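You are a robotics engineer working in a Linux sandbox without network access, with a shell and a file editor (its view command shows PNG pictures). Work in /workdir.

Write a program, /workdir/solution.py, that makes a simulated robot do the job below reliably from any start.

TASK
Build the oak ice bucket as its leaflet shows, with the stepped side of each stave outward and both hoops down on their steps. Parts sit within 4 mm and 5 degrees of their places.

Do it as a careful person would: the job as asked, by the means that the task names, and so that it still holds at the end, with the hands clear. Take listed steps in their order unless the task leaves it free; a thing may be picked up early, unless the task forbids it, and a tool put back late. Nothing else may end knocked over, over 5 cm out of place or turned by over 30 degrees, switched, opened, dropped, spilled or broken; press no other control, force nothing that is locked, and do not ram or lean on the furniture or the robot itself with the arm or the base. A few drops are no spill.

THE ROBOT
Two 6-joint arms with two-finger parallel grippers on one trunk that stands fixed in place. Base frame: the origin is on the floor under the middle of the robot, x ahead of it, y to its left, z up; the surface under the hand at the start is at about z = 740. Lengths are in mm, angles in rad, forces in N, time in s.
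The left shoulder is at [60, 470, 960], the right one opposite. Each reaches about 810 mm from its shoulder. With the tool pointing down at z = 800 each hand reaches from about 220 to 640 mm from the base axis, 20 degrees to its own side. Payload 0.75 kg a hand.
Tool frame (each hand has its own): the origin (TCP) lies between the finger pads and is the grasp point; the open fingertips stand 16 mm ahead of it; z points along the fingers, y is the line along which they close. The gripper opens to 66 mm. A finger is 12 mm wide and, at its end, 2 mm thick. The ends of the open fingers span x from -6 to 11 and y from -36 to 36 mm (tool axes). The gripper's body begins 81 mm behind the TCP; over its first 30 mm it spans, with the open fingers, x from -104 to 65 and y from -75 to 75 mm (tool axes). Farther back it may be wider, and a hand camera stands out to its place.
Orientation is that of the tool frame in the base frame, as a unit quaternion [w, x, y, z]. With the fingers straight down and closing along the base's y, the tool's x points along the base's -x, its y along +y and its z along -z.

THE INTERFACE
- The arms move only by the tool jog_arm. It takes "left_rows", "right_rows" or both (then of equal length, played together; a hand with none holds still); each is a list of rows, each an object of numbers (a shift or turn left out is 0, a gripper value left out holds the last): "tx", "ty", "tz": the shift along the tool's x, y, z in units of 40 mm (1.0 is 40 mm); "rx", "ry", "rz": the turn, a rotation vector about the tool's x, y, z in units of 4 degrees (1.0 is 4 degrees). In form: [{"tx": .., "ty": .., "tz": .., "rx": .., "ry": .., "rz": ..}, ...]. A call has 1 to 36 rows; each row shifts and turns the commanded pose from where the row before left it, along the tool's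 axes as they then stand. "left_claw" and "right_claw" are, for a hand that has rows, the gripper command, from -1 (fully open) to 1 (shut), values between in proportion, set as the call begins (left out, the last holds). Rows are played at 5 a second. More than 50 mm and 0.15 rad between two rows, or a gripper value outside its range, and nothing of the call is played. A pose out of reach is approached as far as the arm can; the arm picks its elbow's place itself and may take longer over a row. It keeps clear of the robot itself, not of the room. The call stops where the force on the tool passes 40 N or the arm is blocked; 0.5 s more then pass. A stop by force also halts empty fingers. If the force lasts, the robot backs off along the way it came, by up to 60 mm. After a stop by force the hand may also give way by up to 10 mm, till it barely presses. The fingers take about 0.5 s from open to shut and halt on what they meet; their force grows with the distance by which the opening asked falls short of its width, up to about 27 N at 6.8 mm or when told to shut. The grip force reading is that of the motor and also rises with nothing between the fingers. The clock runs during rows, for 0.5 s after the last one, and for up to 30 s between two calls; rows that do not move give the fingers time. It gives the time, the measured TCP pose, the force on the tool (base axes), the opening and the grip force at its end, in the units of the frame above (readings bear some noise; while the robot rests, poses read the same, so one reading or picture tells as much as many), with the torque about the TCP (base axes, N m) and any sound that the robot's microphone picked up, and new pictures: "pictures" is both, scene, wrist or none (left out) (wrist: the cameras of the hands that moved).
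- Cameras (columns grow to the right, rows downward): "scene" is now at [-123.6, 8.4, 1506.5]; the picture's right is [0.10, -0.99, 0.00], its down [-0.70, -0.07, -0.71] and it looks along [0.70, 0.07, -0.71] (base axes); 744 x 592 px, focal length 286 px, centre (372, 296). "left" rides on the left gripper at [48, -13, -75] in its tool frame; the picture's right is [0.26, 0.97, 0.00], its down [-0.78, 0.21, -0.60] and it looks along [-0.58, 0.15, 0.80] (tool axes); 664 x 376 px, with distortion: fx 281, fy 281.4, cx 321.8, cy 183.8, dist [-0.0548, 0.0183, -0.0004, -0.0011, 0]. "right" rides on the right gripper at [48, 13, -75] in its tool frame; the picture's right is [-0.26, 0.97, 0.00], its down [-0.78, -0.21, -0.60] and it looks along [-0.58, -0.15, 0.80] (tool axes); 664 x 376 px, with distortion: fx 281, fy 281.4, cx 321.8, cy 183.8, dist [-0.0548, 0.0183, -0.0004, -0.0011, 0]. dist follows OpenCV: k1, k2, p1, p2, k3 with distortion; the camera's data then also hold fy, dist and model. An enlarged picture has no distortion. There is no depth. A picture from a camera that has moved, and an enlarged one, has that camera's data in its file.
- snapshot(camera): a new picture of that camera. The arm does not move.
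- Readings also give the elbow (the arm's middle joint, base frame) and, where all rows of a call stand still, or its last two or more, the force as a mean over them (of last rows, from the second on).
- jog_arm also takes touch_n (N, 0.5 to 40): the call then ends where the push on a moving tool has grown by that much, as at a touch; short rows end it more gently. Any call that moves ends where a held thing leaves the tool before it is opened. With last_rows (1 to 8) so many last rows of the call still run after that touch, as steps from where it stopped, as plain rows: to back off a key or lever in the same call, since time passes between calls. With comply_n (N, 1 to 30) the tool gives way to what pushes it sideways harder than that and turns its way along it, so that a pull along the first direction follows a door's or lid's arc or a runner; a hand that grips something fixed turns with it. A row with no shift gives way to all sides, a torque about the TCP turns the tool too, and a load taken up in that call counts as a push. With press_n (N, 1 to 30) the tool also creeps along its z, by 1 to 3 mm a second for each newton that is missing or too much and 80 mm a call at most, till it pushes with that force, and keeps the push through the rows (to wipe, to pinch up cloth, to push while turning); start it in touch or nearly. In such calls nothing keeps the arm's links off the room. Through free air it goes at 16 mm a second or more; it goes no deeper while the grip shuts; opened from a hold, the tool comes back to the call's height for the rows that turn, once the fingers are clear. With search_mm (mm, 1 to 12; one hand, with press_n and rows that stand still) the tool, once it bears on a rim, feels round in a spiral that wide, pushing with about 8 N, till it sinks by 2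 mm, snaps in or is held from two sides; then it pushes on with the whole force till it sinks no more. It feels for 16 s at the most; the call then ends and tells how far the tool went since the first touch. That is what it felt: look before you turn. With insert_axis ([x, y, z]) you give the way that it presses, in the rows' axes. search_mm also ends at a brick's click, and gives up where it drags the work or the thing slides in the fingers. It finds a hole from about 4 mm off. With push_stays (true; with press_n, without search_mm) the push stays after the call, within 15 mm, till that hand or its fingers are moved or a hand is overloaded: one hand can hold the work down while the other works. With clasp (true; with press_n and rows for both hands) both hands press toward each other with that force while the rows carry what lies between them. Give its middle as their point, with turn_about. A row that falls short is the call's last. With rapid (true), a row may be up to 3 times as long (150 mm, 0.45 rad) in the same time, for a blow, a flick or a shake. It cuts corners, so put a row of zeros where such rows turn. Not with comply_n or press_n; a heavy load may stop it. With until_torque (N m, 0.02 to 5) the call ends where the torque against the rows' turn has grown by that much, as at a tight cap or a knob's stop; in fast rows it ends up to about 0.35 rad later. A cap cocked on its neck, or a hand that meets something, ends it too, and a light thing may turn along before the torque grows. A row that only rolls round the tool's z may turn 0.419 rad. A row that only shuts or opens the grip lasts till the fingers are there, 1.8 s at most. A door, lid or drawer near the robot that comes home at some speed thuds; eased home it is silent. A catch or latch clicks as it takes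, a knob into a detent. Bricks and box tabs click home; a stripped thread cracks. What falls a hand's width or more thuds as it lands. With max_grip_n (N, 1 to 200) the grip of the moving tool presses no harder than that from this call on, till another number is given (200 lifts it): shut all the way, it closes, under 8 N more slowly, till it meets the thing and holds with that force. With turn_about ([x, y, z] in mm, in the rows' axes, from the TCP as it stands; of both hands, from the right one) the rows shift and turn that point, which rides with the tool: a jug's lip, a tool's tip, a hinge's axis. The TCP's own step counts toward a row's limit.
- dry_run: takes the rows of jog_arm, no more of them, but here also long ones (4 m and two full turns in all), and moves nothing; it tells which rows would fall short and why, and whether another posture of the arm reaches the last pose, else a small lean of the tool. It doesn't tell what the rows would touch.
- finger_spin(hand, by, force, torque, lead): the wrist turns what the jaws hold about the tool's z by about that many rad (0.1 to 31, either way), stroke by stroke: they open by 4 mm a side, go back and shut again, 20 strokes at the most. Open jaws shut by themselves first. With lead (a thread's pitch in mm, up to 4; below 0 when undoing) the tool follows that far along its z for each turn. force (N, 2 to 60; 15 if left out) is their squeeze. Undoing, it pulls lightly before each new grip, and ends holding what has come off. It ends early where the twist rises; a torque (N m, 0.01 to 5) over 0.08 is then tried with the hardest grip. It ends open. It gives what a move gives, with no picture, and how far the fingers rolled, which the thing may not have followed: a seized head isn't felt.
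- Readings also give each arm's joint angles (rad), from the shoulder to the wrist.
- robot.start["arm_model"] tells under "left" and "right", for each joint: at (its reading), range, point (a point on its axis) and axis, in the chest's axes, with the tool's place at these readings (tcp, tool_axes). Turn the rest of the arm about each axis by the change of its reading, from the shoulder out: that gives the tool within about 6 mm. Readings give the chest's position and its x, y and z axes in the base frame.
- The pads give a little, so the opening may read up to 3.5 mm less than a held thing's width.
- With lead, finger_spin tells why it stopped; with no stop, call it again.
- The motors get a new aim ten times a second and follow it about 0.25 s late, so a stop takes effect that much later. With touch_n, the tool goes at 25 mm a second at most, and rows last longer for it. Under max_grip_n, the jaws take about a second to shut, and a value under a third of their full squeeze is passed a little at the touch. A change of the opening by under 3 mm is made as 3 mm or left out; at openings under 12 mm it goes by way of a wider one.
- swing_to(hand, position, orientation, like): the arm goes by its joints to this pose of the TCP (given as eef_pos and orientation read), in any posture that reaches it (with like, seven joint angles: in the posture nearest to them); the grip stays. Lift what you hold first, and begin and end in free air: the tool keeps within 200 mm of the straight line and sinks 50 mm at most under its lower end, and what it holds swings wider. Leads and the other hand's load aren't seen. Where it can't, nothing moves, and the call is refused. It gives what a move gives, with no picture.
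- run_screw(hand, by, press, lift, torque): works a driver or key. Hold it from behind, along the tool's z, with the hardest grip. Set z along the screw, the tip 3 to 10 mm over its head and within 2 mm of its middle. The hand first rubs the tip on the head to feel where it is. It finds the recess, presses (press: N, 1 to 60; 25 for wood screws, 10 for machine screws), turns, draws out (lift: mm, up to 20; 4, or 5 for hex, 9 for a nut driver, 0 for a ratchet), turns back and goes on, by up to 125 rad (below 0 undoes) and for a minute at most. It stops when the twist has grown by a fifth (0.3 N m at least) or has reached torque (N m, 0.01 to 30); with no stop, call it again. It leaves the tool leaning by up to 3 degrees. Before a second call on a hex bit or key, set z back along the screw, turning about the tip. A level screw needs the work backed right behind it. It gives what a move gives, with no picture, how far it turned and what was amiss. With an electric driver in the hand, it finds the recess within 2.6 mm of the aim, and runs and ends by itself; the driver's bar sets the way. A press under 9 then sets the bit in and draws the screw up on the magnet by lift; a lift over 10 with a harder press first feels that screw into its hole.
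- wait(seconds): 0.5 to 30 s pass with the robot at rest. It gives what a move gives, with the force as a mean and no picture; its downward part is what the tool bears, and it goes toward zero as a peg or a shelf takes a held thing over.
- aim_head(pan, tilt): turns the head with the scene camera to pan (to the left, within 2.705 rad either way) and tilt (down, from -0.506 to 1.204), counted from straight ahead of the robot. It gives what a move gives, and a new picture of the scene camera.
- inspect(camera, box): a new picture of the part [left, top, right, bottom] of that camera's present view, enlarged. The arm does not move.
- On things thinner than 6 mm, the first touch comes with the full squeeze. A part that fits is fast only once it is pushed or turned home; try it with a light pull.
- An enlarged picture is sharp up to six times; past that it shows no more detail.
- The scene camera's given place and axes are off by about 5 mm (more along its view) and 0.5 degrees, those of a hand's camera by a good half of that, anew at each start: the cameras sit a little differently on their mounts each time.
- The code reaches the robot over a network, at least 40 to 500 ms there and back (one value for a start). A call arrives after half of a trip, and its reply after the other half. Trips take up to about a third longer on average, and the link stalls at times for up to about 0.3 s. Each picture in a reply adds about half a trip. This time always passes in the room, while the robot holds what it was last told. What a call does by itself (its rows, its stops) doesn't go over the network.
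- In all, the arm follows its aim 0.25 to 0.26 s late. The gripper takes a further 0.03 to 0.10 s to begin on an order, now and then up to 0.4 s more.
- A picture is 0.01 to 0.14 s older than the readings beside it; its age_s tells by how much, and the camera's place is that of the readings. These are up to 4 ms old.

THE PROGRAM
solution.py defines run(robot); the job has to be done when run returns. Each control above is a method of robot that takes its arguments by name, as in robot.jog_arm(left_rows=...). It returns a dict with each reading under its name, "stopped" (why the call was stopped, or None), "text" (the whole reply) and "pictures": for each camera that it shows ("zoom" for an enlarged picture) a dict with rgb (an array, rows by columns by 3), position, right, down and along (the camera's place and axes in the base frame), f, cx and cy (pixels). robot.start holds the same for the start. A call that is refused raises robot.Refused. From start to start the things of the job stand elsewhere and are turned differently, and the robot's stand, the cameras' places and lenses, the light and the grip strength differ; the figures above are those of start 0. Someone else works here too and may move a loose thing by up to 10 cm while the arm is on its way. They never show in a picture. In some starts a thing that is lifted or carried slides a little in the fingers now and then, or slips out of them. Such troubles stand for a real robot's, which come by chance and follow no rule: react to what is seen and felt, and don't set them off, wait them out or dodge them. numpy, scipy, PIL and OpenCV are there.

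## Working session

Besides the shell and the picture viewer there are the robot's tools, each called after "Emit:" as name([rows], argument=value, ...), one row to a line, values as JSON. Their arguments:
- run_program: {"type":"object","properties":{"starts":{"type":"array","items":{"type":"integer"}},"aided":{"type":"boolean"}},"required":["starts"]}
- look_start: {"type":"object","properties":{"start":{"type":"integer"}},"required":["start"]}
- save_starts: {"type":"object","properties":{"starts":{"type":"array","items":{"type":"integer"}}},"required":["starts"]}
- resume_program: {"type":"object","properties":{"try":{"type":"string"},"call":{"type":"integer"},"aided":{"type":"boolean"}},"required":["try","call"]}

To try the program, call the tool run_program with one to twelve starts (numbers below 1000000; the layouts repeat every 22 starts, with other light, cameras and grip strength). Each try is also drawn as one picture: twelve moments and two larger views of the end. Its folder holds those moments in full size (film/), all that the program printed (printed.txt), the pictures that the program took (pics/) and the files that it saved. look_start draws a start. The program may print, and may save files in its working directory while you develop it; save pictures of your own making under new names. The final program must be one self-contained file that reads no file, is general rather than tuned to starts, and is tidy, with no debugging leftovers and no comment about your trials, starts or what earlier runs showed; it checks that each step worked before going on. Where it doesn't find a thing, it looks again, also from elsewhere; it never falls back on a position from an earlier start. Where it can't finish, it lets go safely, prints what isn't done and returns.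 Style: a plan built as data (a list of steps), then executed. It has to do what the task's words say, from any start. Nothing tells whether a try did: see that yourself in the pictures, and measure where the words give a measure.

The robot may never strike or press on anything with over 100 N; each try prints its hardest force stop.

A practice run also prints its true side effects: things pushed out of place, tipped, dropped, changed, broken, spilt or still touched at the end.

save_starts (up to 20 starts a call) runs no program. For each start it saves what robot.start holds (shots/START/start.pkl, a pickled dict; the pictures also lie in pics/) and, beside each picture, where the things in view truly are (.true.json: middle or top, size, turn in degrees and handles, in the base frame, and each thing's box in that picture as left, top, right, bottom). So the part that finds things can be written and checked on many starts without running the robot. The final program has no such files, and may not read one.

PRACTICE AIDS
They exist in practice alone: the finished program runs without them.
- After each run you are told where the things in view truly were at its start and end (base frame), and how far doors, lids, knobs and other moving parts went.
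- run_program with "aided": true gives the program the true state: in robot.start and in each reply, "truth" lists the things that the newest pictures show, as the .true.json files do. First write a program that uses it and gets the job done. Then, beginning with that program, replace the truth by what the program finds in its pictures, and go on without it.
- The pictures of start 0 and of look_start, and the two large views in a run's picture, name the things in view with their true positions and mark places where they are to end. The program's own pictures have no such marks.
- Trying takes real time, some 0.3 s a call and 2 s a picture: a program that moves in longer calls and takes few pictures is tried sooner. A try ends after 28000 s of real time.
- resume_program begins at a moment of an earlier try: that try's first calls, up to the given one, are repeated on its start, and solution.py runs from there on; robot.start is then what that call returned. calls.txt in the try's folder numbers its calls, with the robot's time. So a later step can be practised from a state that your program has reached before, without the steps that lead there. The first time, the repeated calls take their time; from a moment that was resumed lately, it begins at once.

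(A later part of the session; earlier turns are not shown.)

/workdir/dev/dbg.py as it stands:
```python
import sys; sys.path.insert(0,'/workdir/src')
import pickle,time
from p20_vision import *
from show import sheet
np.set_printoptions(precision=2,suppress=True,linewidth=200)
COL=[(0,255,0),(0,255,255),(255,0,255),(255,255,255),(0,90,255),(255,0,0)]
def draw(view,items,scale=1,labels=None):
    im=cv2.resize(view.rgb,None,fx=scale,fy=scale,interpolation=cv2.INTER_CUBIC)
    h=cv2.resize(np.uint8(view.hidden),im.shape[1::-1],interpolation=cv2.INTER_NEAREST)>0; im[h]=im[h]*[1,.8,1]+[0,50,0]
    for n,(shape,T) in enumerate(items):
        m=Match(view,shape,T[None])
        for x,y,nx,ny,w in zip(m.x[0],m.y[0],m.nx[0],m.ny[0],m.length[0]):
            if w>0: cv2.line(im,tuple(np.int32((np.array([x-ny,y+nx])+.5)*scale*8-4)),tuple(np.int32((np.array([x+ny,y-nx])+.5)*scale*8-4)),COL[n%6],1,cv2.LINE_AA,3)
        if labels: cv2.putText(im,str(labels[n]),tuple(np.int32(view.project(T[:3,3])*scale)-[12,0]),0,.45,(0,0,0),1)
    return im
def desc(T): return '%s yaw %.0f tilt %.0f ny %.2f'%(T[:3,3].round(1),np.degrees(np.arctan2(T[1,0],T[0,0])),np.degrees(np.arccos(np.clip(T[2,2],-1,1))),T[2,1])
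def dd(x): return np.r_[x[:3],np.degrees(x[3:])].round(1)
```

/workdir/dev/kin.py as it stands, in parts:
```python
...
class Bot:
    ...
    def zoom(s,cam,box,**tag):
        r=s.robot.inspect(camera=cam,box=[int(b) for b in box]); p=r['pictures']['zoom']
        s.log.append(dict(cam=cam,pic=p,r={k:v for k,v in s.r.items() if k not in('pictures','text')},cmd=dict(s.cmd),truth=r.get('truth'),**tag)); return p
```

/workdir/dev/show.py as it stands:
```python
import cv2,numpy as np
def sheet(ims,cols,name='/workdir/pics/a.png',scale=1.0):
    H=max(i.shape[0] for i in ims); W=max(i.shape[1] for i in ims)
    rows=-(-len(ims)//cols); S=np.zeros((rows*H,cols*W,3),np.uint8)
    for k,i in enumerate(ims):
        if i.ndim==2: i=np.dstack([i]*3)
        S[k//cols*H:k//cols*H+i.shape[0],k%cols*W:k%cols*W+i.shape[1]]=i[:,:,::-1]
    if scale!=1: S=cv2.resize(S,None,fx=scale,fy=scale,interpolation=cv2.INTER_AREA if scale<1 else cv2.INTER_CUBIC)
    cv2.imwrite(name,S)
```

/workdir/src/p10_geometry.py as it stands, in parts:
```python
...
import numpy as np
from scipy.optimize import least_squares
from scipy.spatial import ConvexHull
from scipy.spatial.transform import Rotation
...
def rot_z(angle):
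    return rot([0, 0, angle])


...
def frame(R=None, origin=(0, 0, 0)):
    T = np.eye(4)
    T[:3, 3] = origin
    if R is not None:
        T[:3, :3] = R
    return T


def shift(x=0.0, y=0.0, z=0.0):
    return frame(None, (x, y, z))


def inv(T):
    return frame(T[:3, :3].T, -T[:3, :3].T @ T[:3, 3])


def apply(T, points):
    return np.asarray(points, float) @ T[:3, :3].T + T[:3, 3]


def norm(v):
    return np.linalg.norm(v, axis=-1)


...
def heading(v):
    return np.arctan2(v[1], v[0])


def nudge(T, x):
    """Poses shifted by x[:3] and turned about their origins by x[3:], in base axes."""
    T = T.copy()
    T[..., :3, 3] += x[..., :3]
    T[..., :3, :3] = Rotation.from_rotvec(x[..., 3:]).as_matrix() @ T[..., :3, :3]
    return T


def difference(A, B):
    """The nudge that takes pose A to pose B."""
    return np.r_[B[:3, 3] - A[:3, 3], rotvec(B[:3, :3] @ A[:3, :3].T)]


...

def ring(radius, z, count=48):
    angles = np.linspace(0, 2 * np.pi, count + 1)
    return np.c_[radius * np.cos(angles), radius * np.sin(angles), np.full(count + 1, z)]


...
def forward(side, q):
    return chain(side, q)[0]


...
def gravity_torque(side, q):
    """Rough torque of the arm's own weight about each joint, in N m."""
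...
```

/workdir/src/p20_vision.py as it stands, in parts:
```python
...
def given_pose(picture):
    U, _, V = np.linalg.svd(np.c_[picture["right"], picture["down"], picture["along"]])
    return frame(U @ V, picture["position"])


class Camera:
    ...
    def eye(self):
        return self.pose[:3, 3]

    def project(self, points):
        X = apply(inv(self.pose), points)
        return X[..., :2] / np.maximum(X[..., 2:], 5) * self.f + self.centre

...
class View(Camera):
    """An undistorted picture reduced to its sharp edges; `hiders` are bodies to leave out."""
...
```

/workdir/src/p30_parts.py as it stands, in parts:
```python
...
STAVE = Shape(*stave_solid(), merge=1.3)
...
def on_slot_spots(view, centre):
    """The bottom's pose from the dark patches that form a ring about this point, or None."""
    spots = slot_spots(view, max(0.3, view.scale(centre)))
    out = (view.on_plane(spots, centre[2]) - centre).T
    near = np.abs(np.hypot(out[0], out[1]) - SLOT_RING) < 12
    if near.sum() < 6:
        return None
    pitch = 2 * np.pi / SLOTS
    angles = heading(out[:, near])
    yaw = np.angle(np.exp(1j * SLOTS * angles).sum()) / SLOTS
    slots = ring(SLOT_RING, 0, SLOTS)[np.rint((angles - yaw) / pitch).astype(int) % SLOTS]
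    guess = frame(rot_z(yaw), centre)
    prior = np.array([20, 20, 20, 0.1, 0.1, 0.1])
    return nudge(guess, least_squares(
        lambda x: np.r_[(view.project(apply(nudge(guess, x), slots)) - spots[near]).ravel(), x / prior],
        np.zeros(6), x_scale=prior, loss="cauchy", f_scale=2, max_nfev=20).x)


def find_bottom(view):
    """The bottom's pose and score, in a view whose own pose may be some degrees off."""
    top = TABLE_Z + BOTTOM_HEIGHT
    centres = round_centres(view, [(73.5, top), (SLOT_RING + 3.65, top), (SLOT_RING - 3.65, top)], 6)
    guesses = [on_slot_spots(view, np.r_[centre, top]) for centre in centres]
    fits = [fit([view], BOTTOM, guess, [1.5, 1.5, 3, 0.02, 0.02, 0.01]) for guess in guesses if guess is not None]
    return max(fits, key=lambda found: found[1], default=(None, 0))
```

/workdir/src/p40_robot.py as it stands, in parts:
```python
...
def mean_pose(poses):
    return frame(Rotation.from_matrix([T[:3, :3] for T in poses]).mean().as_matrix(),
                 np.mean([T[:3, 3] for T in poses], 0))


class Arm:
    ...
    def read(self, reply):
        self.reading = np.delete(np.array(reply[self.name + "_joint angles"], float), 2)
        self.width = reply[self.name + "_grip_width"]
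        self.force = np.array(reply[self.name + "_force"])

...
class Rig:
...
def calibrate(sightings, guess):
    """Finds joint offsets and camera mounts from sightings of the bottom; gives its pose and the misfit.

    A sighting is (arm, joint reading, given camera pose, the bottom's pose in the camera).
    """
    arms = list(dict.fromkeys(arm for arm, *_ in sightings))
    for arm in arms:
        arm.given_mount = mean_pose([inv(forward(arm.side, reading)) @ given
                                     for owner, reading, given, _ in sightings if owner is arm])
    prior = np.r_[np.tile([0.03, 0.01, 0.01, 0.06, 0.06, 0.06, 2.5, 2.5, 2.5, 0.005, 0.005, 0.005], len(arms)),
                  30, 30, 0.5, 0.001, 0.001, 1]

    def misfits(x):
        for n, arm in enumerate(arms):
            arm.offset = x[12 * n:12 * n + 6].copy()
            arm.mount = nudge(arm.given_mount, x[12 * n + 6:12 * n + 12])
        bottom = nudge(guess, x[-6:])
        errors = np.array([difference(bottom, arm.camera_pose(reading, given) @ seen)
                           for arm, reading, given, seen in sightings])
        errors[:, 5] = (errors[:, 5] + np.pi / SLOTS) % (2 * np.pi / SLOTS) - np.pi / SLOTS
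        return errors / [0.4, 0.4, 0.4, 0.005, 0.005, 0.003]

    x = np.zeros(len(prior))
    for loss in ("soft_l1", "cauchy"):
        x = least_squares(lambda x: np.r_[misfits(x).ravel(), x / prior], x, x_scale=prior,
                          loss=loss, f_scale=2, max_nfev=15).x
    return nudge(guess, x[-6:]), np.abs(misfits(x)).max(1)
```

Emit:
run_program(starts=[12], aided=true)

```text
start 12: the program ran to its end; ended at 321 s after 176 calls; force stops 0; side effects: none; picture: runs/008_start12/film.png
truly, at the start (base frame, mm): bucket bottom middle [383.0, 40.0, 753.0], turned 118.0 degrees; oak stave middle [374.0, 220.0, 771.0], turned 70.0 degrees; oak stave middle [383.0, 296.0, 812.0], turned -90.0 degrees; oak stave middle [496.0, 379.0, 753.0], turned -175.0 degrees; oak stave middle [356.0, 454.0, 746.0], turned -151.0 degrees; oak stave middle [277.0, 351.0, 746.0], turned -95.0 degrees; oak stave middle [457.0, 296.0, 812.0], turned -90.0 degrees; oak stave middle [491.0, 290.0, 809.0], turned -163.0 degrees; oak stave middle [440.0, 261.0, 809.0], turned -78.0 degrees; oak stave middle [467.0, 359.0, 771.0], turned -87.0 degrees; oak stave middle [531.0, 225.0, 771.0], turned -95.0 degrees; oak stave middle [581.0, 149.0, 747.0], turned 120.0 degrees; oak stave middle [533.0, 188.0, 812.0], turned -89.0 degrees; black hoop middle [537.0, -190.0, 757.0], turned -90.0 degrees; brass hoop middle [355.0, -346.0, 757.0], turned -78.0 degrees; steel liner middle [509.0, -351.0, 802.0], turned 4.0 degrees
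truly, at the end (base frame, mm): bucket bottom middle [383.0, 40.0, 753.0], turned 118.0 degrees; oak stave middle [282.0, 195.0, 747.0], turned 48.0 degrees; oak stave middle [340.0, 292.0, 826.0], turned -82.0 degrees; oak stave middle [441.0, 399.0, 757.0], turned -176.0 degrees; oak stave middle [356.0, 454.0, 746.0], turned -151.0 degrees; oak stave middle [274.0, 353.0, 748.0], turned -97.0 degrees; oak stave middle [413.0, 304.0, 821.0], turned -83.0 degrees; oak stave middle [483.0, 261.0, 784.0], turned 172.0 degrees; oak stave middle [442.0, 276.0, 788.0], turned -59.0 degrees; oak stave middle [421.0, 365.0, 779.0], turned -57.0 degrees; oak stave middle [491.0, 239.0, 775.0], turned -90.0 degrees; oak stave middle [580.0, 150.0, 746.0], turned 120.0 degrees; oak stave middle [506.0, 205.0, 815.0], turned -82.0 degrees; black hoop middle [537.0, -190.0, 757.0], turned -90.0 degrees; brass hoop middle [355.0, -346.0, 757.0], turned -78.0 degrees; steel liner middle [509.0, -351.0, 802.0], turned 4.0 degrees
]
   after [  3.2  -1.5 -50.5  -0.6  -0.7   0.1] [ 0.1 -0.2  4.1] 12.7s None ["left joints allow a turn about the tool's z of: [0.698, -5.411]"]
   down B [array([ 0.7,  0.1, -0.3]), array([ 0.1, -0.4, -1.1]), array([ 2.3, -0.1, -3.7])] 
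      single-vs-all [(array([ -3.5,  -3.2,  -2.1,  -3. ,   2.4, -19.5]), 8), (array([ 1.6, -4.9, -0.4, -3.4, -0.7, -6.9]), -207), (array([-0.4, -3.8, -1.5, -5.1, -2. ,  0.8]), 7)]
   seen [  9.1   4.4 -49.3   2.6  -3.8   4.8] slip [ 2.2 -2.8 -0.5  4.6  2.1 -4.1]
   bottom [385.9  36.6 766. ] yaw -2 tilt 0 ny -0.00
   hover B [array([ 0.2, -0.2,  0.7]), array([-0.5, -0.5,  0.1]), array([-0.5,  0.1,  1.9])] 
      single-vs-all [(array([ 1. , -1.5, -3.5,  0.4, -0.1,  5. ]), 36), (array([ 8.6, -6.9,  7.4, -5.3, -3.9,  3.7]), -117), (array([ 4. ,  3.8,  2.3,  1.6, -7.4, -1.7]), -116)]
4 slot 5 hover [-4.8  2.8 19.   0.2  4.1 -3.5] H change [-2.  -2.8  2.8 -1.5 -4.1  3.8]
   before [-0.7 -0.3 17.4  0.1  0.   0.2] [-3.2  4.9  1.3]
   after [ -0.2  -3.9 -57.8  -0.6   0.1   0.1] [ 0.8 -1.8  3. ] 12.6s None ["left joints allow a turn about the tool's z of: [1.745, -4.189]"]
   down B [array([-0.1, -0.1,  0.9]), array([-0.5, -0.5,  0.2]), array([ 1.5, -0. , -1.6])] 
      single-vs-all [(array([-5.5,  2.6,  1. ,  0.4,  1.7,  7.8]), -6), (array([-5.9,  0.7, -0.2, -2. ,  4.2, 10.7]), -139), (array([ 4.6,  4.4,  0.4, -0.3, -3.8, 10.5]), -77)]
   seen [ -1.7  -3.1 -58.3  -1.    1.1  -7.7] slip [-0.7 -1.   0.3 -2.2 -0.9  7.6]
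   bottom [386.   36.6 765.8] yaw -2 tilt 0 ny -0.00
   hover B [array([ 0.3, -0.1,  0.4]), array([-0.5, -0.5,  0.1]), array([ 0.1, -0.1, -0. ])] 
      single-vs-all [(array([ 3. ,  0.2, -2.3, -3.2,  1.3,  7.4]), 31), (array([-1. ,  5.5,  1.7,  9.7,  0.4, -2.8]), -185), (array([ 0.5,  5.6, -2.1,  5.7, -0.5,  9.4]), -203)]
5 slot 7 hover [-4.5  1.3 26.1  0.2  1.6  0.1] H change [-2.5 -2.2 -3.2  0.3 -1.6  0.1]
   before [-0.1  1.  16.1  0.  -0.1 -0.1] [ 1.3 -3.5  1.6]
   after [ -3.5  -4.  -56.6   0.1   1.    1.2] [ 2.4 -1.9  3.6] 12.7s None ["left joints allow a turn about the tool's z of: [2.793, -3.142]"]
   down B [array([0.8, 0.2, 0.3]), array([-0.4,  0. ,  0.2]), array([-0.2,  0. ,  0.1])] 
      single-vs-all [(array([  7. , -11.1,   0.6,  -5.5,  -2.2,   6.8]), 31), (array([ 0.7,  3.9,  3.7,  6.1, -1.3,  1. ]), -144), (array([  8. ,  -4.5,  -1.2,  -4.1,  -6.1, -10.1]), -124)]
   seen [ -1.3  -4.  -56.3   0.7   0.6   6.6] slip [ 1.9  0.6  0.1  2.   0.3 -5.1]
   bottom [386.1  36.6 765.7] yaw -2 tilt 0 ny -0.00
```

```bash
cd /workdir; head -24 runs/008_start12/printed.txt; head -60 runs/008_start12/calls.txt | cut -c1-110 | tail -28
```

```text
cal 16 [1.2 1.7 1.5 2.2 0.7 1.3 1.6 1.5 0.8 1.  0.8 0.4 0.6 0.6 0.3 0.3] [385.9  36.6 766. ] yaw -2 tilt 0 ny 0.00 1.5s t=105
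left [-0.17 -0.11  0.07  1.75 -1.73 -0.04] [ 46.61 -14.12 -77.98] [ 50.22 -12.82 -74.08]
right [-0.29  0.08 -0.19 -0.63  0.78 -2.07] [ 49.19  14.77 -76.37] [ 48.44  12.65 -75.69]
head [-1.2 -3.1  6.3  0.1  0.1  0.5]
stave [383. 296. 812.] yaw 90 tilt 0 ny 0.00
fit [ 2.6 -0.9 -7.9 -2.5 -0.8  0.5] 0
fit [ 8.1 -2.6 -5.8  0.9 -1.2  0.1] 143
fit [ 3.  -3.6  3.3  0.8  0.9  7.4] -84
at [ 0.9 -0.8  0.1  0.1 -0.1 -0.2]
width 8.6 21.7
slots [3, 4, 5, 6, 7, 8]
   hover B [array([ 0.2, -0.1,  0.3]), array([-0.5, -0.3, -0.1]), array([ 0.1, -0. , -0.2])] 
      single-vs-all [(array([ 1.7, -3.7,  0.8,  2.6, -0.5,  7. ]), -18), (array([  4.1, -18.3,   9.1,  -7.6,  -1.1,  -3.3]), -69), (array([10.1, -0.3,  0.7,  1.4, -3.5, -1.3]), -100)]
0 slot 3 hover [-4.2  5.7 21.1 -0.6 -0.7  1.9] H change [-5.  -4.3 -0.3 -1.   0.8 -1.6]
   before [-0.1 -0.4 17.5  0.2 -0.  -0.3] [-3.   3.5  2. ]
   after [  2.6  -3.5 -59.6  -0.5  -0.7  -0.2] [ 2.4 -1.5  3.6] 12.7s None ["left joints allow a turn about the tool's z of: [0.524, -5.411]"]
   down B [array([ 0.1, -0.1,  0.1]), array([-0.6, -0.3, -0. ]), array([ 0.3, -0. , -0.4])] 
      single-vs-all [(array([-8.6, -7.8,  1.1, -2.4, -0.5, -4.3]), -18), (array([ 5.6, -7.6,  2.6, -2.8, -6.3, -3.7]), -286), (array([-0.4,  0.5,  1.4, -3.4, -4.5,  0.6]), -8)]
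   seen [  4.8   0.7 -60.3  -1.    1.8   3.5] slip [ 4.6 -4.9  0.8 -0.6 -2.5 -3.7]
   bottom [386.3  36.5 765.4] yaw -2 tilt 0 ny -0.00
   hover B [array([-0.2,  0.2,  1.3]), array([-0.9, -0.3,  0.6]), array([-0.4, -0.1,  1.2])] 
      single-vs-all [(array([ 0.4, -1.6, -3. , -1.9,  1.1,  4. ]), 2), (array([-0.8,  1. , -1.5, -1.6,  0.3,  1.2]), -141), (array([ 2.3,  2.9, -3.1, -2.2, -3.8, -9.9]), -178)]
1 slot 5 hover [-3.4  1.1 22.   0.2 -0.3  3.6] H change [-2.9  0.8 -1.7 -0.   0.  -3.7]
   before [ 0.9  0.  15.   0.  -0.  -0. ] [ 2.1 -3.6  2.7]
33 83.5 s jog_arm
34 83.6 s inspect
35 87.3 s jog_arm
36 87.4 s inspect
37 91.2 s jog_arm
38 94.7 s jog_arm
39 94.8 s inspect
40 98.7 s jog_arm
41 98.8 s inspect
42 105.0 s jog_arm
43 110.2 s jog_arm
44 111.0 s jog_arm
45 111.9 s jog_arm
46 112.7 s jog_arm
47 113.0 s inspect
48 113.4 s inspect
49 115.5 s jog_arm
50 116.3 s jog_arm
51 117.1 s jog_arm
52 118.0 s jog_arm
53 119.6 s jog_arm
54 120.4 s jog_arm
55 121.5 s jog_arm
56 122.7 s jog_arm
57 124.6 s jog_arm
58 127.0 s jog_arm
59 127.1 s inspect
60 133.6 s jog_arm
```

View /workdir/runs/008_start12/film.png

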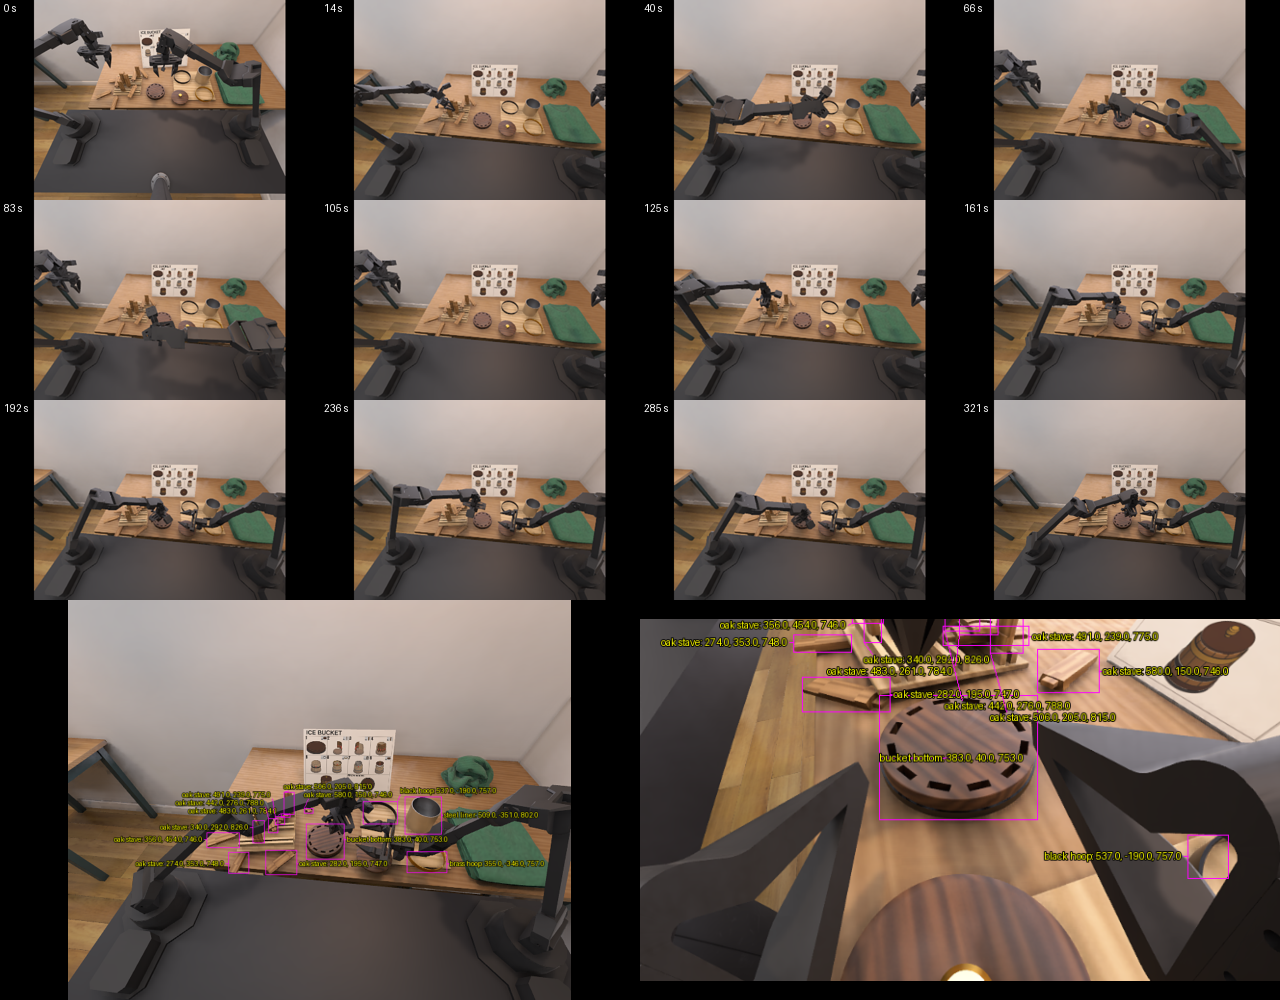

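```bash
cd /workdir/dev; python -c "
from dbg import *
from p40_robot import *
L,M,C=pickle.load(open('../runs/008_start12/log.pkl','rb'))
S=frame(rot_z(np.pi/2),[383,296,812])
out=[]
for l in L[:3]+L[3:6]:
    v=View(l['pic'],l['pose']); out.append(draw(v,[(STAVE,l.get('S',S))]))
sheet(out,3,scale=.8)
for m in M[33:48]: print(m['c'],m['t'],m['stop'],forward(1,m['left'][1])[:3,3],m['left'][4])
"
```

```text
Traceback (most recent call last):
  File "<string>", line 8, in <module>
    v=View(l['pic'],l['pose']); out.append(draw(v,[(STAVE,l.get('S',S))]))
  File "/workdir/src/p20_vision.py", line 76, in __init__
    self.given = given_pose(picture)
                 ~~~~~~~~~~^^^^^^^^^
  File "/workdir/src/p20_vision.py", line 23, in given_pose
    U, _, V = np.linalg.svd(np.c_[picture["right"], picture["down"], picture["along"]])
                                  ~~~~~~~^^^^^^^^^
KeyError: 'right'
```

View /workdir/pics/a.png

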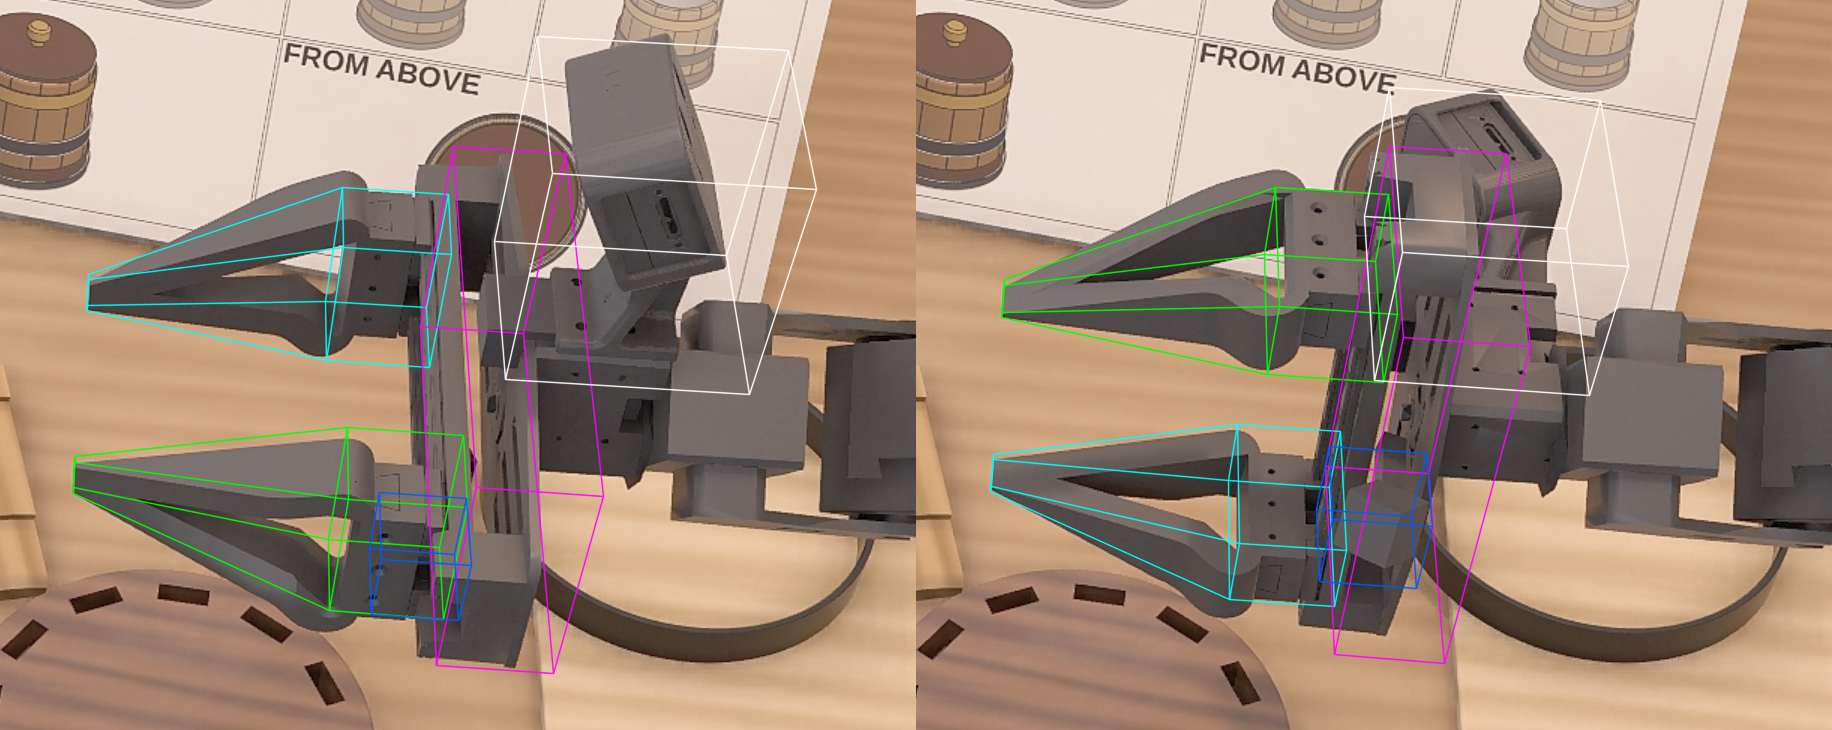

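```bash
cd /workdir/dev; cat >> dbg.py <<'EOF'
import glob,json
def loadpic(f):
    p=json.load(open(f[:-3]+'json')); p['rgb']=cv2.imread(f)[:,:,::-1].copy(); return p
def logview(l,hiders=()):
    G=l['given']; return View(dict(l['pic'],right=G[:3,0],down=G[:3,1],along=G[:3,2],position=G[:3,3]),l['pose'],hiders)
EOF
python -c "
from dbg import *
from p40_robot import *
L,M,C=pickle.load(open('../runs/008_start12/log.pkl','rb'))
S=frame(rot_z(np.pi/2),[383,296,812])
out=[]
for l in L[:3]+L[3:6]:
    v=logview(l); out.append(draw(v,[(STAVE,l.get('S',S))]))
sheet(out,3,scale=.7)
for m in M[30:42]: print(m['c'],m['t'],m['stop'],forward(1,m['left'][1])[:3,3],m['left'][4])
"
```

```text
jog_arm 117.1 None [382.45 296.84 895.44] [-4.6  2.9 -0.5]
jog_arm 118.0 None [385.47 295.35 897.87] [-6.   3.7 -0.1]
jog_arm 119.6 None [389.15 293.33 870.41] [ 1.3 -0.3  4.4]
jog_arm 120.4 None [385.5  295.36 867.26] [ 1.5 -0.9  3.6]
jog_arm 121.5 None [385.78 295.84 867.  ] [-0.8  0.6  2.4]
jog_arm 122.7 None [385.78 295.84 867.  ] [-0.1  0.2  2.5]
jog_arm 124.6 None [383.26 295.56 896.7 ] [  2.5  -1.3 -11.6]
jog_arm 127.0 stopped in row 7 (left hand): the held thing left the tool; the commanded pose is now the measured one [383.8  297.92 971.22] [ 1.1 -0.1  0.8]
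jog_arm 133.6 None [383.99 298.25 971.23] [ 0.6 -0.7  1.4]
jog_arm 137.4 None [386.18 102.74 938.94] [-7.6  8.3 -0.1]
swing_to 138.3 None [386.26 102.04 935.88] [ 1.4 -1.2  3. ]
jog_arm 140.0 None [385.47 102.46 892.76] [ 0.4 -1.   4.2]
```

View /workdir/pics/a.png

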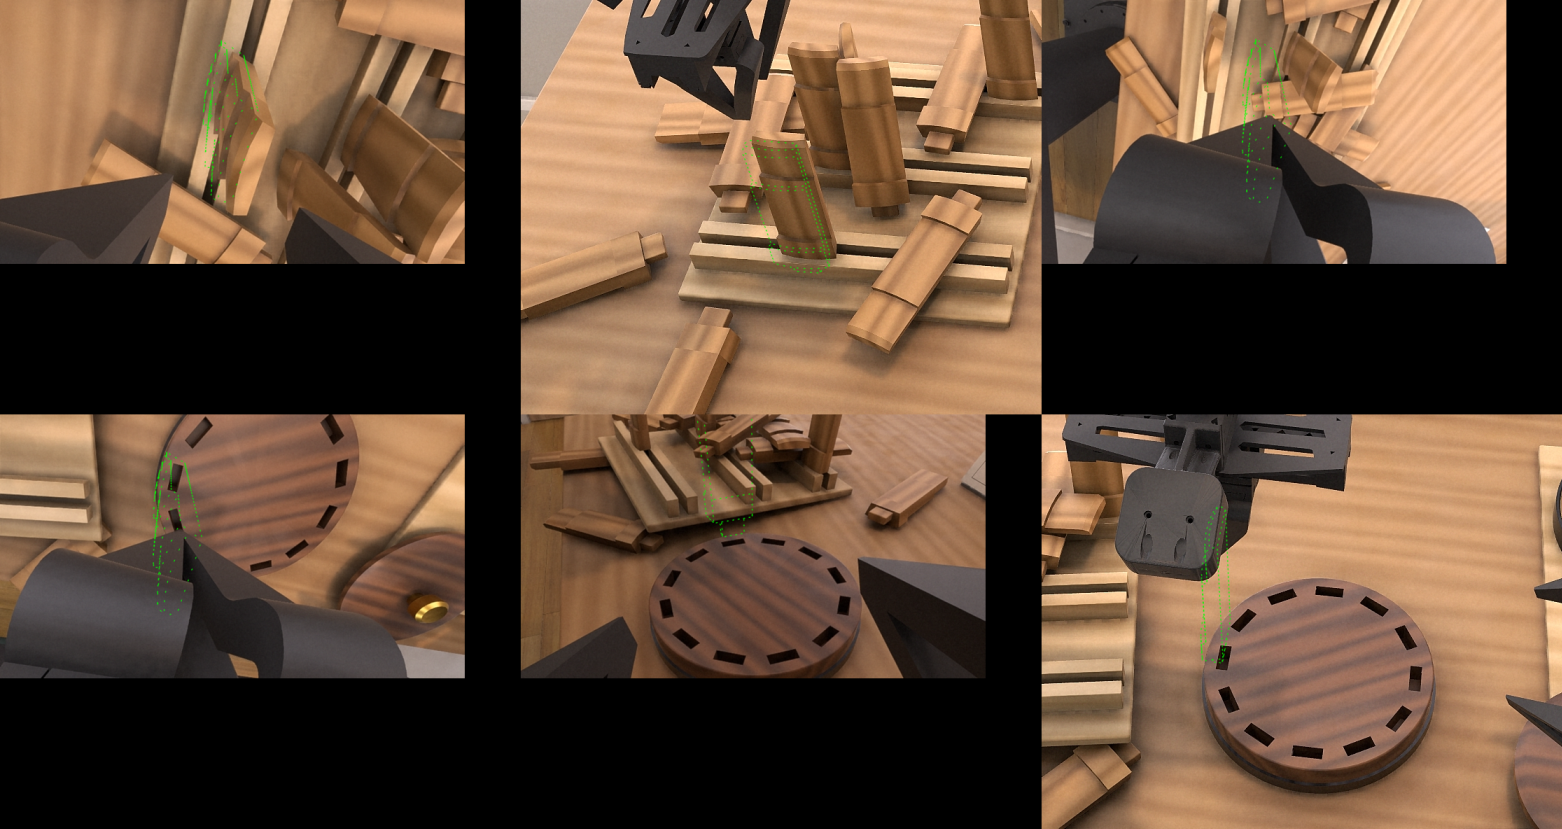

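```bash
cd /workdir/dev; cat > cal4.py <<'EOF'
from dbg import *
from p40_robot import *
import os
G0={1:frame(None,[50.2,-12.8,-74.1]),-1:frame(None,[48.5,12.6,-75.5])}
if not os.path.exists('cal4.pkl'):
    D={}
    for run,c in (('007_start8',(414,-19)),('008_start12',(383,40))):
        _,M,C=pickle.load(open(f'../runs/{run}/log.pkl','rb')); S=[]
        for f in sorted(glob.glob(f'../runs/{run}/pics/*zoom.png'))[2:18]:
            p=loadpic(f); v=View(p,given_pose(p)); T,s=find_bottom(v); h='left' if len(S)<8 else 'right'
            m=min(M[:32],key=lambda m:norm(apply(forward(SIDE[h],m[h][1]),G0[SIDE[h]][:3,3])-v.eye)); S.append((h,m[h][1],v.given,inv(v.pose)@T))
        D[run]=(S,c)
    for run in ('006_start9','006_start13'):
        L=pickle.load(open(f'../runs/{run}/log.pkl','rb')); S=[]
        for l in L:
            if l['tag']=='cal':
                v=View(l['pic'],given_pose(l['pic'])); T,s=find_bottom(v); S.append((l['cam'],np.delete(l['r'][l['cam']+'_joint angles'],2),v.given,inv(v.pose)@T))
        D[run]=(S,L[0]['truth'][0]['centre'][:2])
    pickle.dump(D,open('cal4.pkl','wb'))
D=pickle.load(open('cal4.pkl','rb'))
def solve(S,c,fix,extra):
    gm={h:mean_pose([inv(forward(SIDE[h],q))@C for hh,q,C,_ in S if hh==h]) for h in SIDE}
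    X=S[0][2]@S[0][3]; guess=frame(rot_z(heading(X[:,0])),[*c,766])
    pa=np.r_[.03,.01,.01,.06,.06,.06,2.5,2.5,2.5,.005,.005,.005,extra.get('scale',1e-6),[extra.get('flex',1e-7)]*6,[extra.get('base',1e-4)]*3,[extra.get('gain',1e-7)]*6]; n=len(pa)
    prior=np.r_[pa,pa,[.3 if fix else 30]*2,.5,.001,.001,1]; Gs=[gravity_torque(SIDE[h],q) for h,q,_,_ in S]
    fine=[inv(forward(SIDE[h],q)@gm[h])@C for h,q,C,_ in S]
    def mis(x):
        Bt=nudge(guess,x[-6:]); E=[]
        for (h,q,C,seen),g,f in zip(S,Gs,fine):
            y=x[:n] if h=='left' else x[n:2*n]; sn=seen.copy(); sn[:3,3]*=1+y[12]
            E.append(difference(Bt,shift(*y[19:22])@forward(SIDE[h],q+y[:6]+y[13:19]*g+y[22:28]*q)@nudge(gm[h],y[6:12])@f@sn))
        E=np.array(E); E[:,5]=(E[:,5]+np.pi/12)%(np.pi/6)-np.pi/12; return E/[.4,.4,.4,.004,.004,.002]
    r=least_squares(lambda x:np.r_[mis(x).ravel(),x/prior],np.zeros(len(prior)),x_scale=prior,loss='soft_l1',f_scale=2,max_nfev=12); x=r.x
    sd=np.sqrt(np.diag(np.linalg.inv(r.jac.T@r.jac)))
    print('  fix' if fix else '  free',extra,'cost %.1f'%r.cost,'rms',np.sqrt((mis(x)**2).mean(0)),'B',x[-6:-3],'sd',sd[-6:-4])
    if VERB:
      for y,s in ((x[:n],sd[:n]),(x[n:2*n],sd[n:])): print('       off',np.degrees(y[:6]),'mnt',y[6:9],'sd',s[6:9],np.degrees(y[9:12]),*(['sc %.4f'%y[12]] if 'scale' in extra else []),*([np.degrees(y[13:19])] if 'flex' in extra else []),*([y[19:22]] if 'base' in extra else []),*([y[22:28]*100] if 'gain' in extra else []))
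VERB=0
if __name__=='__main__':
  for run,(S,c) in D.items():
    print(run,len(S))
    VERB=1; solve(S,c,False,{}); VERB=0; solve(S,c,True,{})
    for e in ({'scale':.01},{'flex':.01},{'base':3},{'gain':.01}): solve(S,c,True,e)
EOF
OPENBLAS_NUM_THREADS=1 python cal4.py
```

```text
007_start8 16
  free {} cost 43.1 rms [1.19 1.09 0.59 1.01 0.71 1.06] B [5.91 0.09 0.06] sd [0.57 0.52]
       off [ 1.13  0.36 -0.43 -2.83 -1.74  1.06] mnt [-1.68 -0.43  0.03] sd [0.44 0.46 0.48] [ 0.07 -0.2   0.  ]
       off [ 0.47  0.09 -0.45 -1.91 -0.75  2.14] mnt [ 2.5  -0.76 -3.65] sd [0.5 0.5 0.6] [-0.05  0.04  0.03]
  fix {} cost 391.9 rms [7.73 5.65 4.95 1.53 1.34 1.85] B [ 0.01  0.   -0.02] sd [0.28 0.28]
  fix {'scale': 0.01} cost 332.9 rms [6.61 5.01 4.24 1.48 1.38 1.94] B [ 0.01  0.   -0.01] sd [0.28 0.28]
  fix {'flex': 0.01} cost 70.7 rms [1.42 1.41 1.31 1.03 1.57 0.88] B [ 0.32 -0.02  0.05] sd [0.33 0.27]
  fix {'base': 3} cost 350.1 rms [7.18 5.3  4.39 1.49 1.23 1.8 ] B [ 0.01  0.   -0.02] sd [0.3 0.3]
  fix {'gain': 0.01} cost 313.8 rms [6.28 5.07 3.52 1.79 1.36 1.95] B [ 0.01  0.   -0.02] sd [0.29 0.29]
008_start12 16
  free {} cost 61.2 rms [0.79 1.61 1.1  0.84 1.62 1.17] B [ 4.69 -4.46 -0.03] sd [0.57 0.44]
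       off [-0.28 -0.25  0.04  1.74 -1.78 -0.4 ] mnt [-1.85 -1.11 -1.96] sd [0.5  0.54 0.53] [ 0.06 -0.11  0.02]
       off [-0.47 -0.01 -0.11 -0.63  0.74 -2.16] mnt [ 0.29  1.17 -0.39] sd [0.45 0.48 0.45] [-0.04 -0.01 -0.03]
  fix {} cost 219.3 rms [5.81 5.18 2.68 1.17 0.54 1.7 ] B [ 0.01 -0.03 -0.02] sd [0.27 0.26]
  fix {'scale': 0.01} cost 127.7 rms [3.33 2.41 2.27 1.43 0.67 2.03] B [ 0.02 -0.04 -0.01] sd [0.27 0.26]
  fix {'flex': 0.01} cost 244.8 rms [7.35 4.52 3.83 1.16 0.56 1.8 ] B [ 0.01 -0.01 -0.01] sd [0.28 0.28]
  fix {'base': 3} cost 186.3 rms [4.37 5.17 2.64 0.99 0.61 1.23] B [ 0.01 -0.02 -0.02] sd [0.3 0.3]
  fix {'gain': 0.01} cost 132.7 rms [3.25 3.35 1.94 1.58 0.67 1.82] B [ 0.02 -0.03 -0.03] sd [0.28 0.28]
006_start9 44
  free {} cost 119.0 rms [0.73 0.98 1.66 1.2  1.29 0.38] B [-3.88 -0.26  0.27] sd [0.4  0.32]
       off [ 1.43  0.23 -0.28 -3.31  0.51 -2.43] mnt [ 0.52  0.48 -0.97] sd [0.27 0.37 0.37] [-0.11 -0.32  0.01]
       off [-0.71  0.12 -0.33  0.86  2.56  1.35] mnt [-0.04 -1.65 -0.32] sd [0.29 0.37 0.35] [ 0.04 -0.05  0.03]
  fix {} cost 137.8 rms [0.79 0.98 1.67 1.22 1.26 0.38] B [-3.06 -0.07  0.58] sd [0.4  0.22]
  fix {'scale': 0.01} cost 141.4 rms [0.91 1.06 1.72 1.25 1.27 0.39] B [-1.93 -0.03  0.57] sd [0.41 0.23]
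  fix {'flex': 0.01} cost 133.0 rms [0.87 0.91 1.66 1.22 1.28 0.4 ] B [-2.1  -0.17  0.24] sd [0.56 0.27]
  fix {'base': 3} cost 137.9 rms [0.86 1.18 1.66 1.36 1.28 0.53] B [-0.03 -0.    0.03] sd [0.3 0.3]
  fix {'gain': 0.01} cost 163.2 rms [0.86 1.38 1.75 1.61 1.36 0.64] B [-0.03 -0.    0.03] sd [0.28 0.27]
006_start13 44
  free {} cost 304.8 rms [3.53 2.43 1.27 1.01 1.11 0.97] B [ 5.37 -3.42 -0.01] sd [0.49 0.39]
       off [-0.31 -0.07 -0.05  1.25 -1.46 -0.53] mnt [-1.04 -0.03 -0.54] sd [0.39 0.4  0.46] [ 0.01 -0.09  0.01]
       off [-0.98 -0.02 -0.04  1.22  0.06  3.64] mnt [ 0.39 -0.19  0.03] sd [0.28 0.38 0.35] [0.02 0.03 0.03]
  fix {} cost 133.4 rms [1.15 1.06 1.2  0.96 1.43 0.58] B [ 0.44 -0.26  0.21] sd [0.31 0.25]
  fix {'scale': 0.01} cost 544.1 rms [6.36 3.58 1.66 0.99 1.75 1.21] B [ 0.01 -0.01 -0.01] sd [0.26 0.25]
  fix {'flex': 0.01} cost 276.0 rms [3.02 1.99 1.9  0.88 1.69 0.78] B [ 0.02 -0.01 -0.01] sd [0.27 0.26]
  fix {'base': 3} cost 462.0 rms [5.62 3.33 1.48 0.89 1.47 1.01] B [ 0.01 -0.01 -0.01] sd [0.3 0.3]
  fix {'gain': 0.01} cost 670.9 rms [7.46 4.2  2.   1.37 1.92 1.47] B [ 0.   -0.   -0.01] sd [0.28 0.28]
```

```bash
cd /workdir/src && python - <<'EOF'
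s=open('p10_geometry.py').read()
s=s.replace("from scipy.optimize import least_squares\n","")
s=s.replace('''def ring(radius''','''def adjust(misfits, prior, tolerances):
    """The unknowns, about as large as `prior`, that make the misfits small; outliers count little."""
    x = np.zeros(len(prior))
    for tolerance in tolerances:
        error = np.ravel(misfits(x * prior))
        J = np.array([np.ravel(misfits((x + 1e-4 * step) * prior)) - error for step in np.eye(len(x))]) / 1e-4
        weighted = J / (1 + (error / tolerance) ** 2)
        x -= np.linalg.solve(weighted @ J.T + np.eye(len(x)), weighted @ error + x)
    return x * prior


def ring(radius''')
open('p10_geometry.py','w').write(s)
s=open('p30_parts.py').read()
a=s.index("    prior = np.array([20, 20, 20"); b=s.index("def find_bottom")
s=s[:a]+'''    return nudge(guess, adjust(lambda x: view.project(apply(nudge(guess, x), slots)) - spots[near],
                               np.array([20, 20, 20, 0.1, 0.1, 0.1]), (20, 8, 4, 2, 2)))


'''+s[b:]
open('p30_parts.py','w').write(s)
s=open('p40_robot.py').read()
a=s.index("    x = np.zeros(len(prior))"); b=s.index("    return nudge(guess, x[-6:])")
s=s[:a]+"    x = adjust(misfits, prior, (100, 20, 6, 3, 3, 3))\n"+s[b:]
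open('p40_robot.py','w').write(s)
EOF
cd ../dev; python - <<'EOF'
s=open('cal4.py').read()
a=s.index("    r=least_squares"); b=s.index("    print('  fix'")
s=s[:a]+'''    x=adjust(mis,prior,(100,20,6,3,3,3)); e=mis(x).ravel(); J=np.array([mis(x+1e-4*d*prior).ravel()-e for d in np.eye(len(x))])/1e-4
    sd=np.sqrt(np.diag(np.linalg.inv(J@J.T+np.eye(len(x)))))*prior
    class r: cost=(9*np.log(1+e*e/9)).sum()+((x/prior)**2).sum()
'''+s[b:]
s=s.replace("solve(S,c,True,e)","solve(S,c,False,e)")
open('cal4.py','w').write(s)
EOF
OPENBLAS_NUM_THREADS=1 python cal4.py
```

```text
007_start8 16
  free {} cost 55.5 rms [0.63 0.69 0.6  0.77 0.6  0.68] B [ 4.31 -1.07  0.19] sd [0.48 0.42]
       off [ 1.31  0.41 -0.48 -2.84 -1.72  1.17] mnt [-1.29 -0.23 -0.13] sd [0.4  0.44 0.43] [ 0.13 -0.26 -0.  ]
       off [ 0.52  0.33 -0.5  -1.93 -0.64  2.27] mnt [ 3.4  -1.33 -5.89] sd [0.43 0.45 0.45] [-0.21 -0.04  0.04]
  fix {} cost 111.1 rms [1.05 0.73 0.79 0.85 1.34 0.81] B [ 1.03 -0.32  0.06] sd [0.25 0.24]
  free {'scale': 0.01} cost 46.3 rms [0.66 0.6  0.49 0.75 0.58 0.64] B [ 4.39 -0.94  0.21] sd [0.48 0.42]
  free {'flex': 0.01} cost 51.8 rms [0.66 0.69 0.62 0.74 0.58 0.58] B [ 4.76 -1.01  0.1 ] sd [0.6  0.57]
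  free {'base': 3} cost 42.3 rms [0.63 0.53 0.66 0.54 0.39 0.47] B [ 5.94 -1.16  0.04] sd [2.22 2.68]
  free {'gain': 0.01} cost 47.8 rms [0.54 0.56 0.64 0.71 0.54 0.54] B [ 5.81 -1.27 -0.17] sd [0.79 0.86]
008_start12 16
  free {} cost 47.6 rms [0.48 0.91 0.97 0.59 0.5  0.3 ] B [ 2.96 -3.37  0.04] sd [0.45 0.36]
       off [-0.18 -0.13  0.08  1.74 -1.73 -0.04] mnt [-3.58 -1.32 -3.85] sd [0.39 0.45 0.36] [0.06 0.19 0.03]
       off [-0.29  0.07 -0.18 -0.62  0.77 -2.08] mnt [ 0.78  2.15 -0.55] sd [0.42 0.45 0.41] [ 0.1  -0.08 -0.04]
  fix {} cost 123.0 rms [1.03 1.78 1.35 0.85 0.67 0.57] B [ 0.76 -1.15 -0.04] sd [0.25 0.23]
  free {'scale': 0.01} cost 43.0 rms [0.46 0.76 0.94 0.61 0.48 0.31] B [ 2.89 -3.37  0.08] sd [0.45 0.36]
  free {'flex': 0.01} cost 40.1 rms [0.63 0.66 0.84 0.55 0.34 0.34] B [ 2.78 -3.1   0.26] sd [0.59 0.53]
  free {'base': 3} cost 43.1 rms [0.52 0.88 0.94 0.42 0.44 0.26] B [ 2.35 -3.26  0.01] sd [2.21 2.58]
  free {'gain': 0.01} cost 40.0 rms [0.54 0.69 0.88 0.5  0.39 0.35] B [ 3.07 -3.54  0.2 ] sd [0.7 0.7]
006_start9 44
  free {} cost 223.4 rms [0.71 0.97 1.66 1.2  1.27 0.39] B [-4.09 -0.25  0.48] sd [0.36 0.29]
       off [ 1.44  0.21 -0.26 -3.3   0.51 -2.43] mnt [ 0.61  0.42 -1.12] sd [0.26 0.36 0.34] [-0.11 -0.33  0.01]
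       off [-0.69  0.09 -0.31  0.87  2.57  1.37] mnt [ 0.08 -1.66 -0.36] sd [0.27 0.35 0.31] [ 0.02 -0.07  0.03]
  fix {} cost 289.0 rms [0.97 1.1  1.77 1.29 1.28 0.41] B [-1.42  0.02  0.57] sd [0.23 0.21]
  free {'scale': 0.01} cost 223.1 rms [0.71 0.96 1.67 1.2  1.27 0.39] B [-4.12 -0.24  0.5 ] sd [0.37 0.29]
  free {'flex': 0.01} cost 220.2 rms [0.76 0.89 1.63 1.2  1.27 0.4 ] B [-4.15 -0.31  0.42] sd [0.53 0.44]
  free {'base': 3} cost 219.9 rms [0.68 0.99 1.67 1.2  1.25 0.39] B [-3.43 -0.03  0.05] sd [2.21 2.61]
  free {'gain': 0.01} cost 203.7 rms [0.73 0.68 1.56 1.24 1.25 0.34] B [-3.29 -0.67  0.17] sd [0.64 0.52]
006_start13 44
  free {} cost 139.2 rms [0.93 0.64 0.91 0.64 0.95 0.54] B [ 4.02 -1.81 -0.03] sd [0.38 0.3 ]
       off [-0.35  0.04 -0.1   1.34 -1.23 -0.75] mnt [-3.14  0.72 -2.44] sd [0.27 0.35 0.34] [ 0.   -0.1   0.01]
       off [-0.76  0.05 -0.14  1.18  0.06  4.1 ] mnt [-0.15  0.28 -0.17] sd [0.25 0.35 0.31] [-0.04  0.15  0.02]
  fix {} cost 220.6 rms [1.01 0.82 1.05 0.8  0.99 0.57] B [ 1.42 -0.82  0.2 ] sd [0.23 0.21]
  free {'scale': 0.01} cost 135.8 rms [0.9  0.6  0.91 0.63 0.94 0.53] B [ 3.88 -1.79  0.08] sd [0.38 0.31]
  free {'flex': 0.01} cost 128.2 rms [0.93 0.63 0.75 0.64 0.92 0.53] B [ 3.86 -1.6   0.49] sd [0.51 0.43]
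  free {'base': 3} cost 131.9 rms [0.95 0.65 0.88 0.59 0.88 0.5 ] B [ 2.64 -1.78 -0.01] sd [2.21 2.65]
  free {'gain': 0.01} cost 130.0 rms [0.87 0.65 0.84 0.64 0.92 0.5 ] B [ 3.55 -1.84  0.12] sd [0.64 0.56]
```

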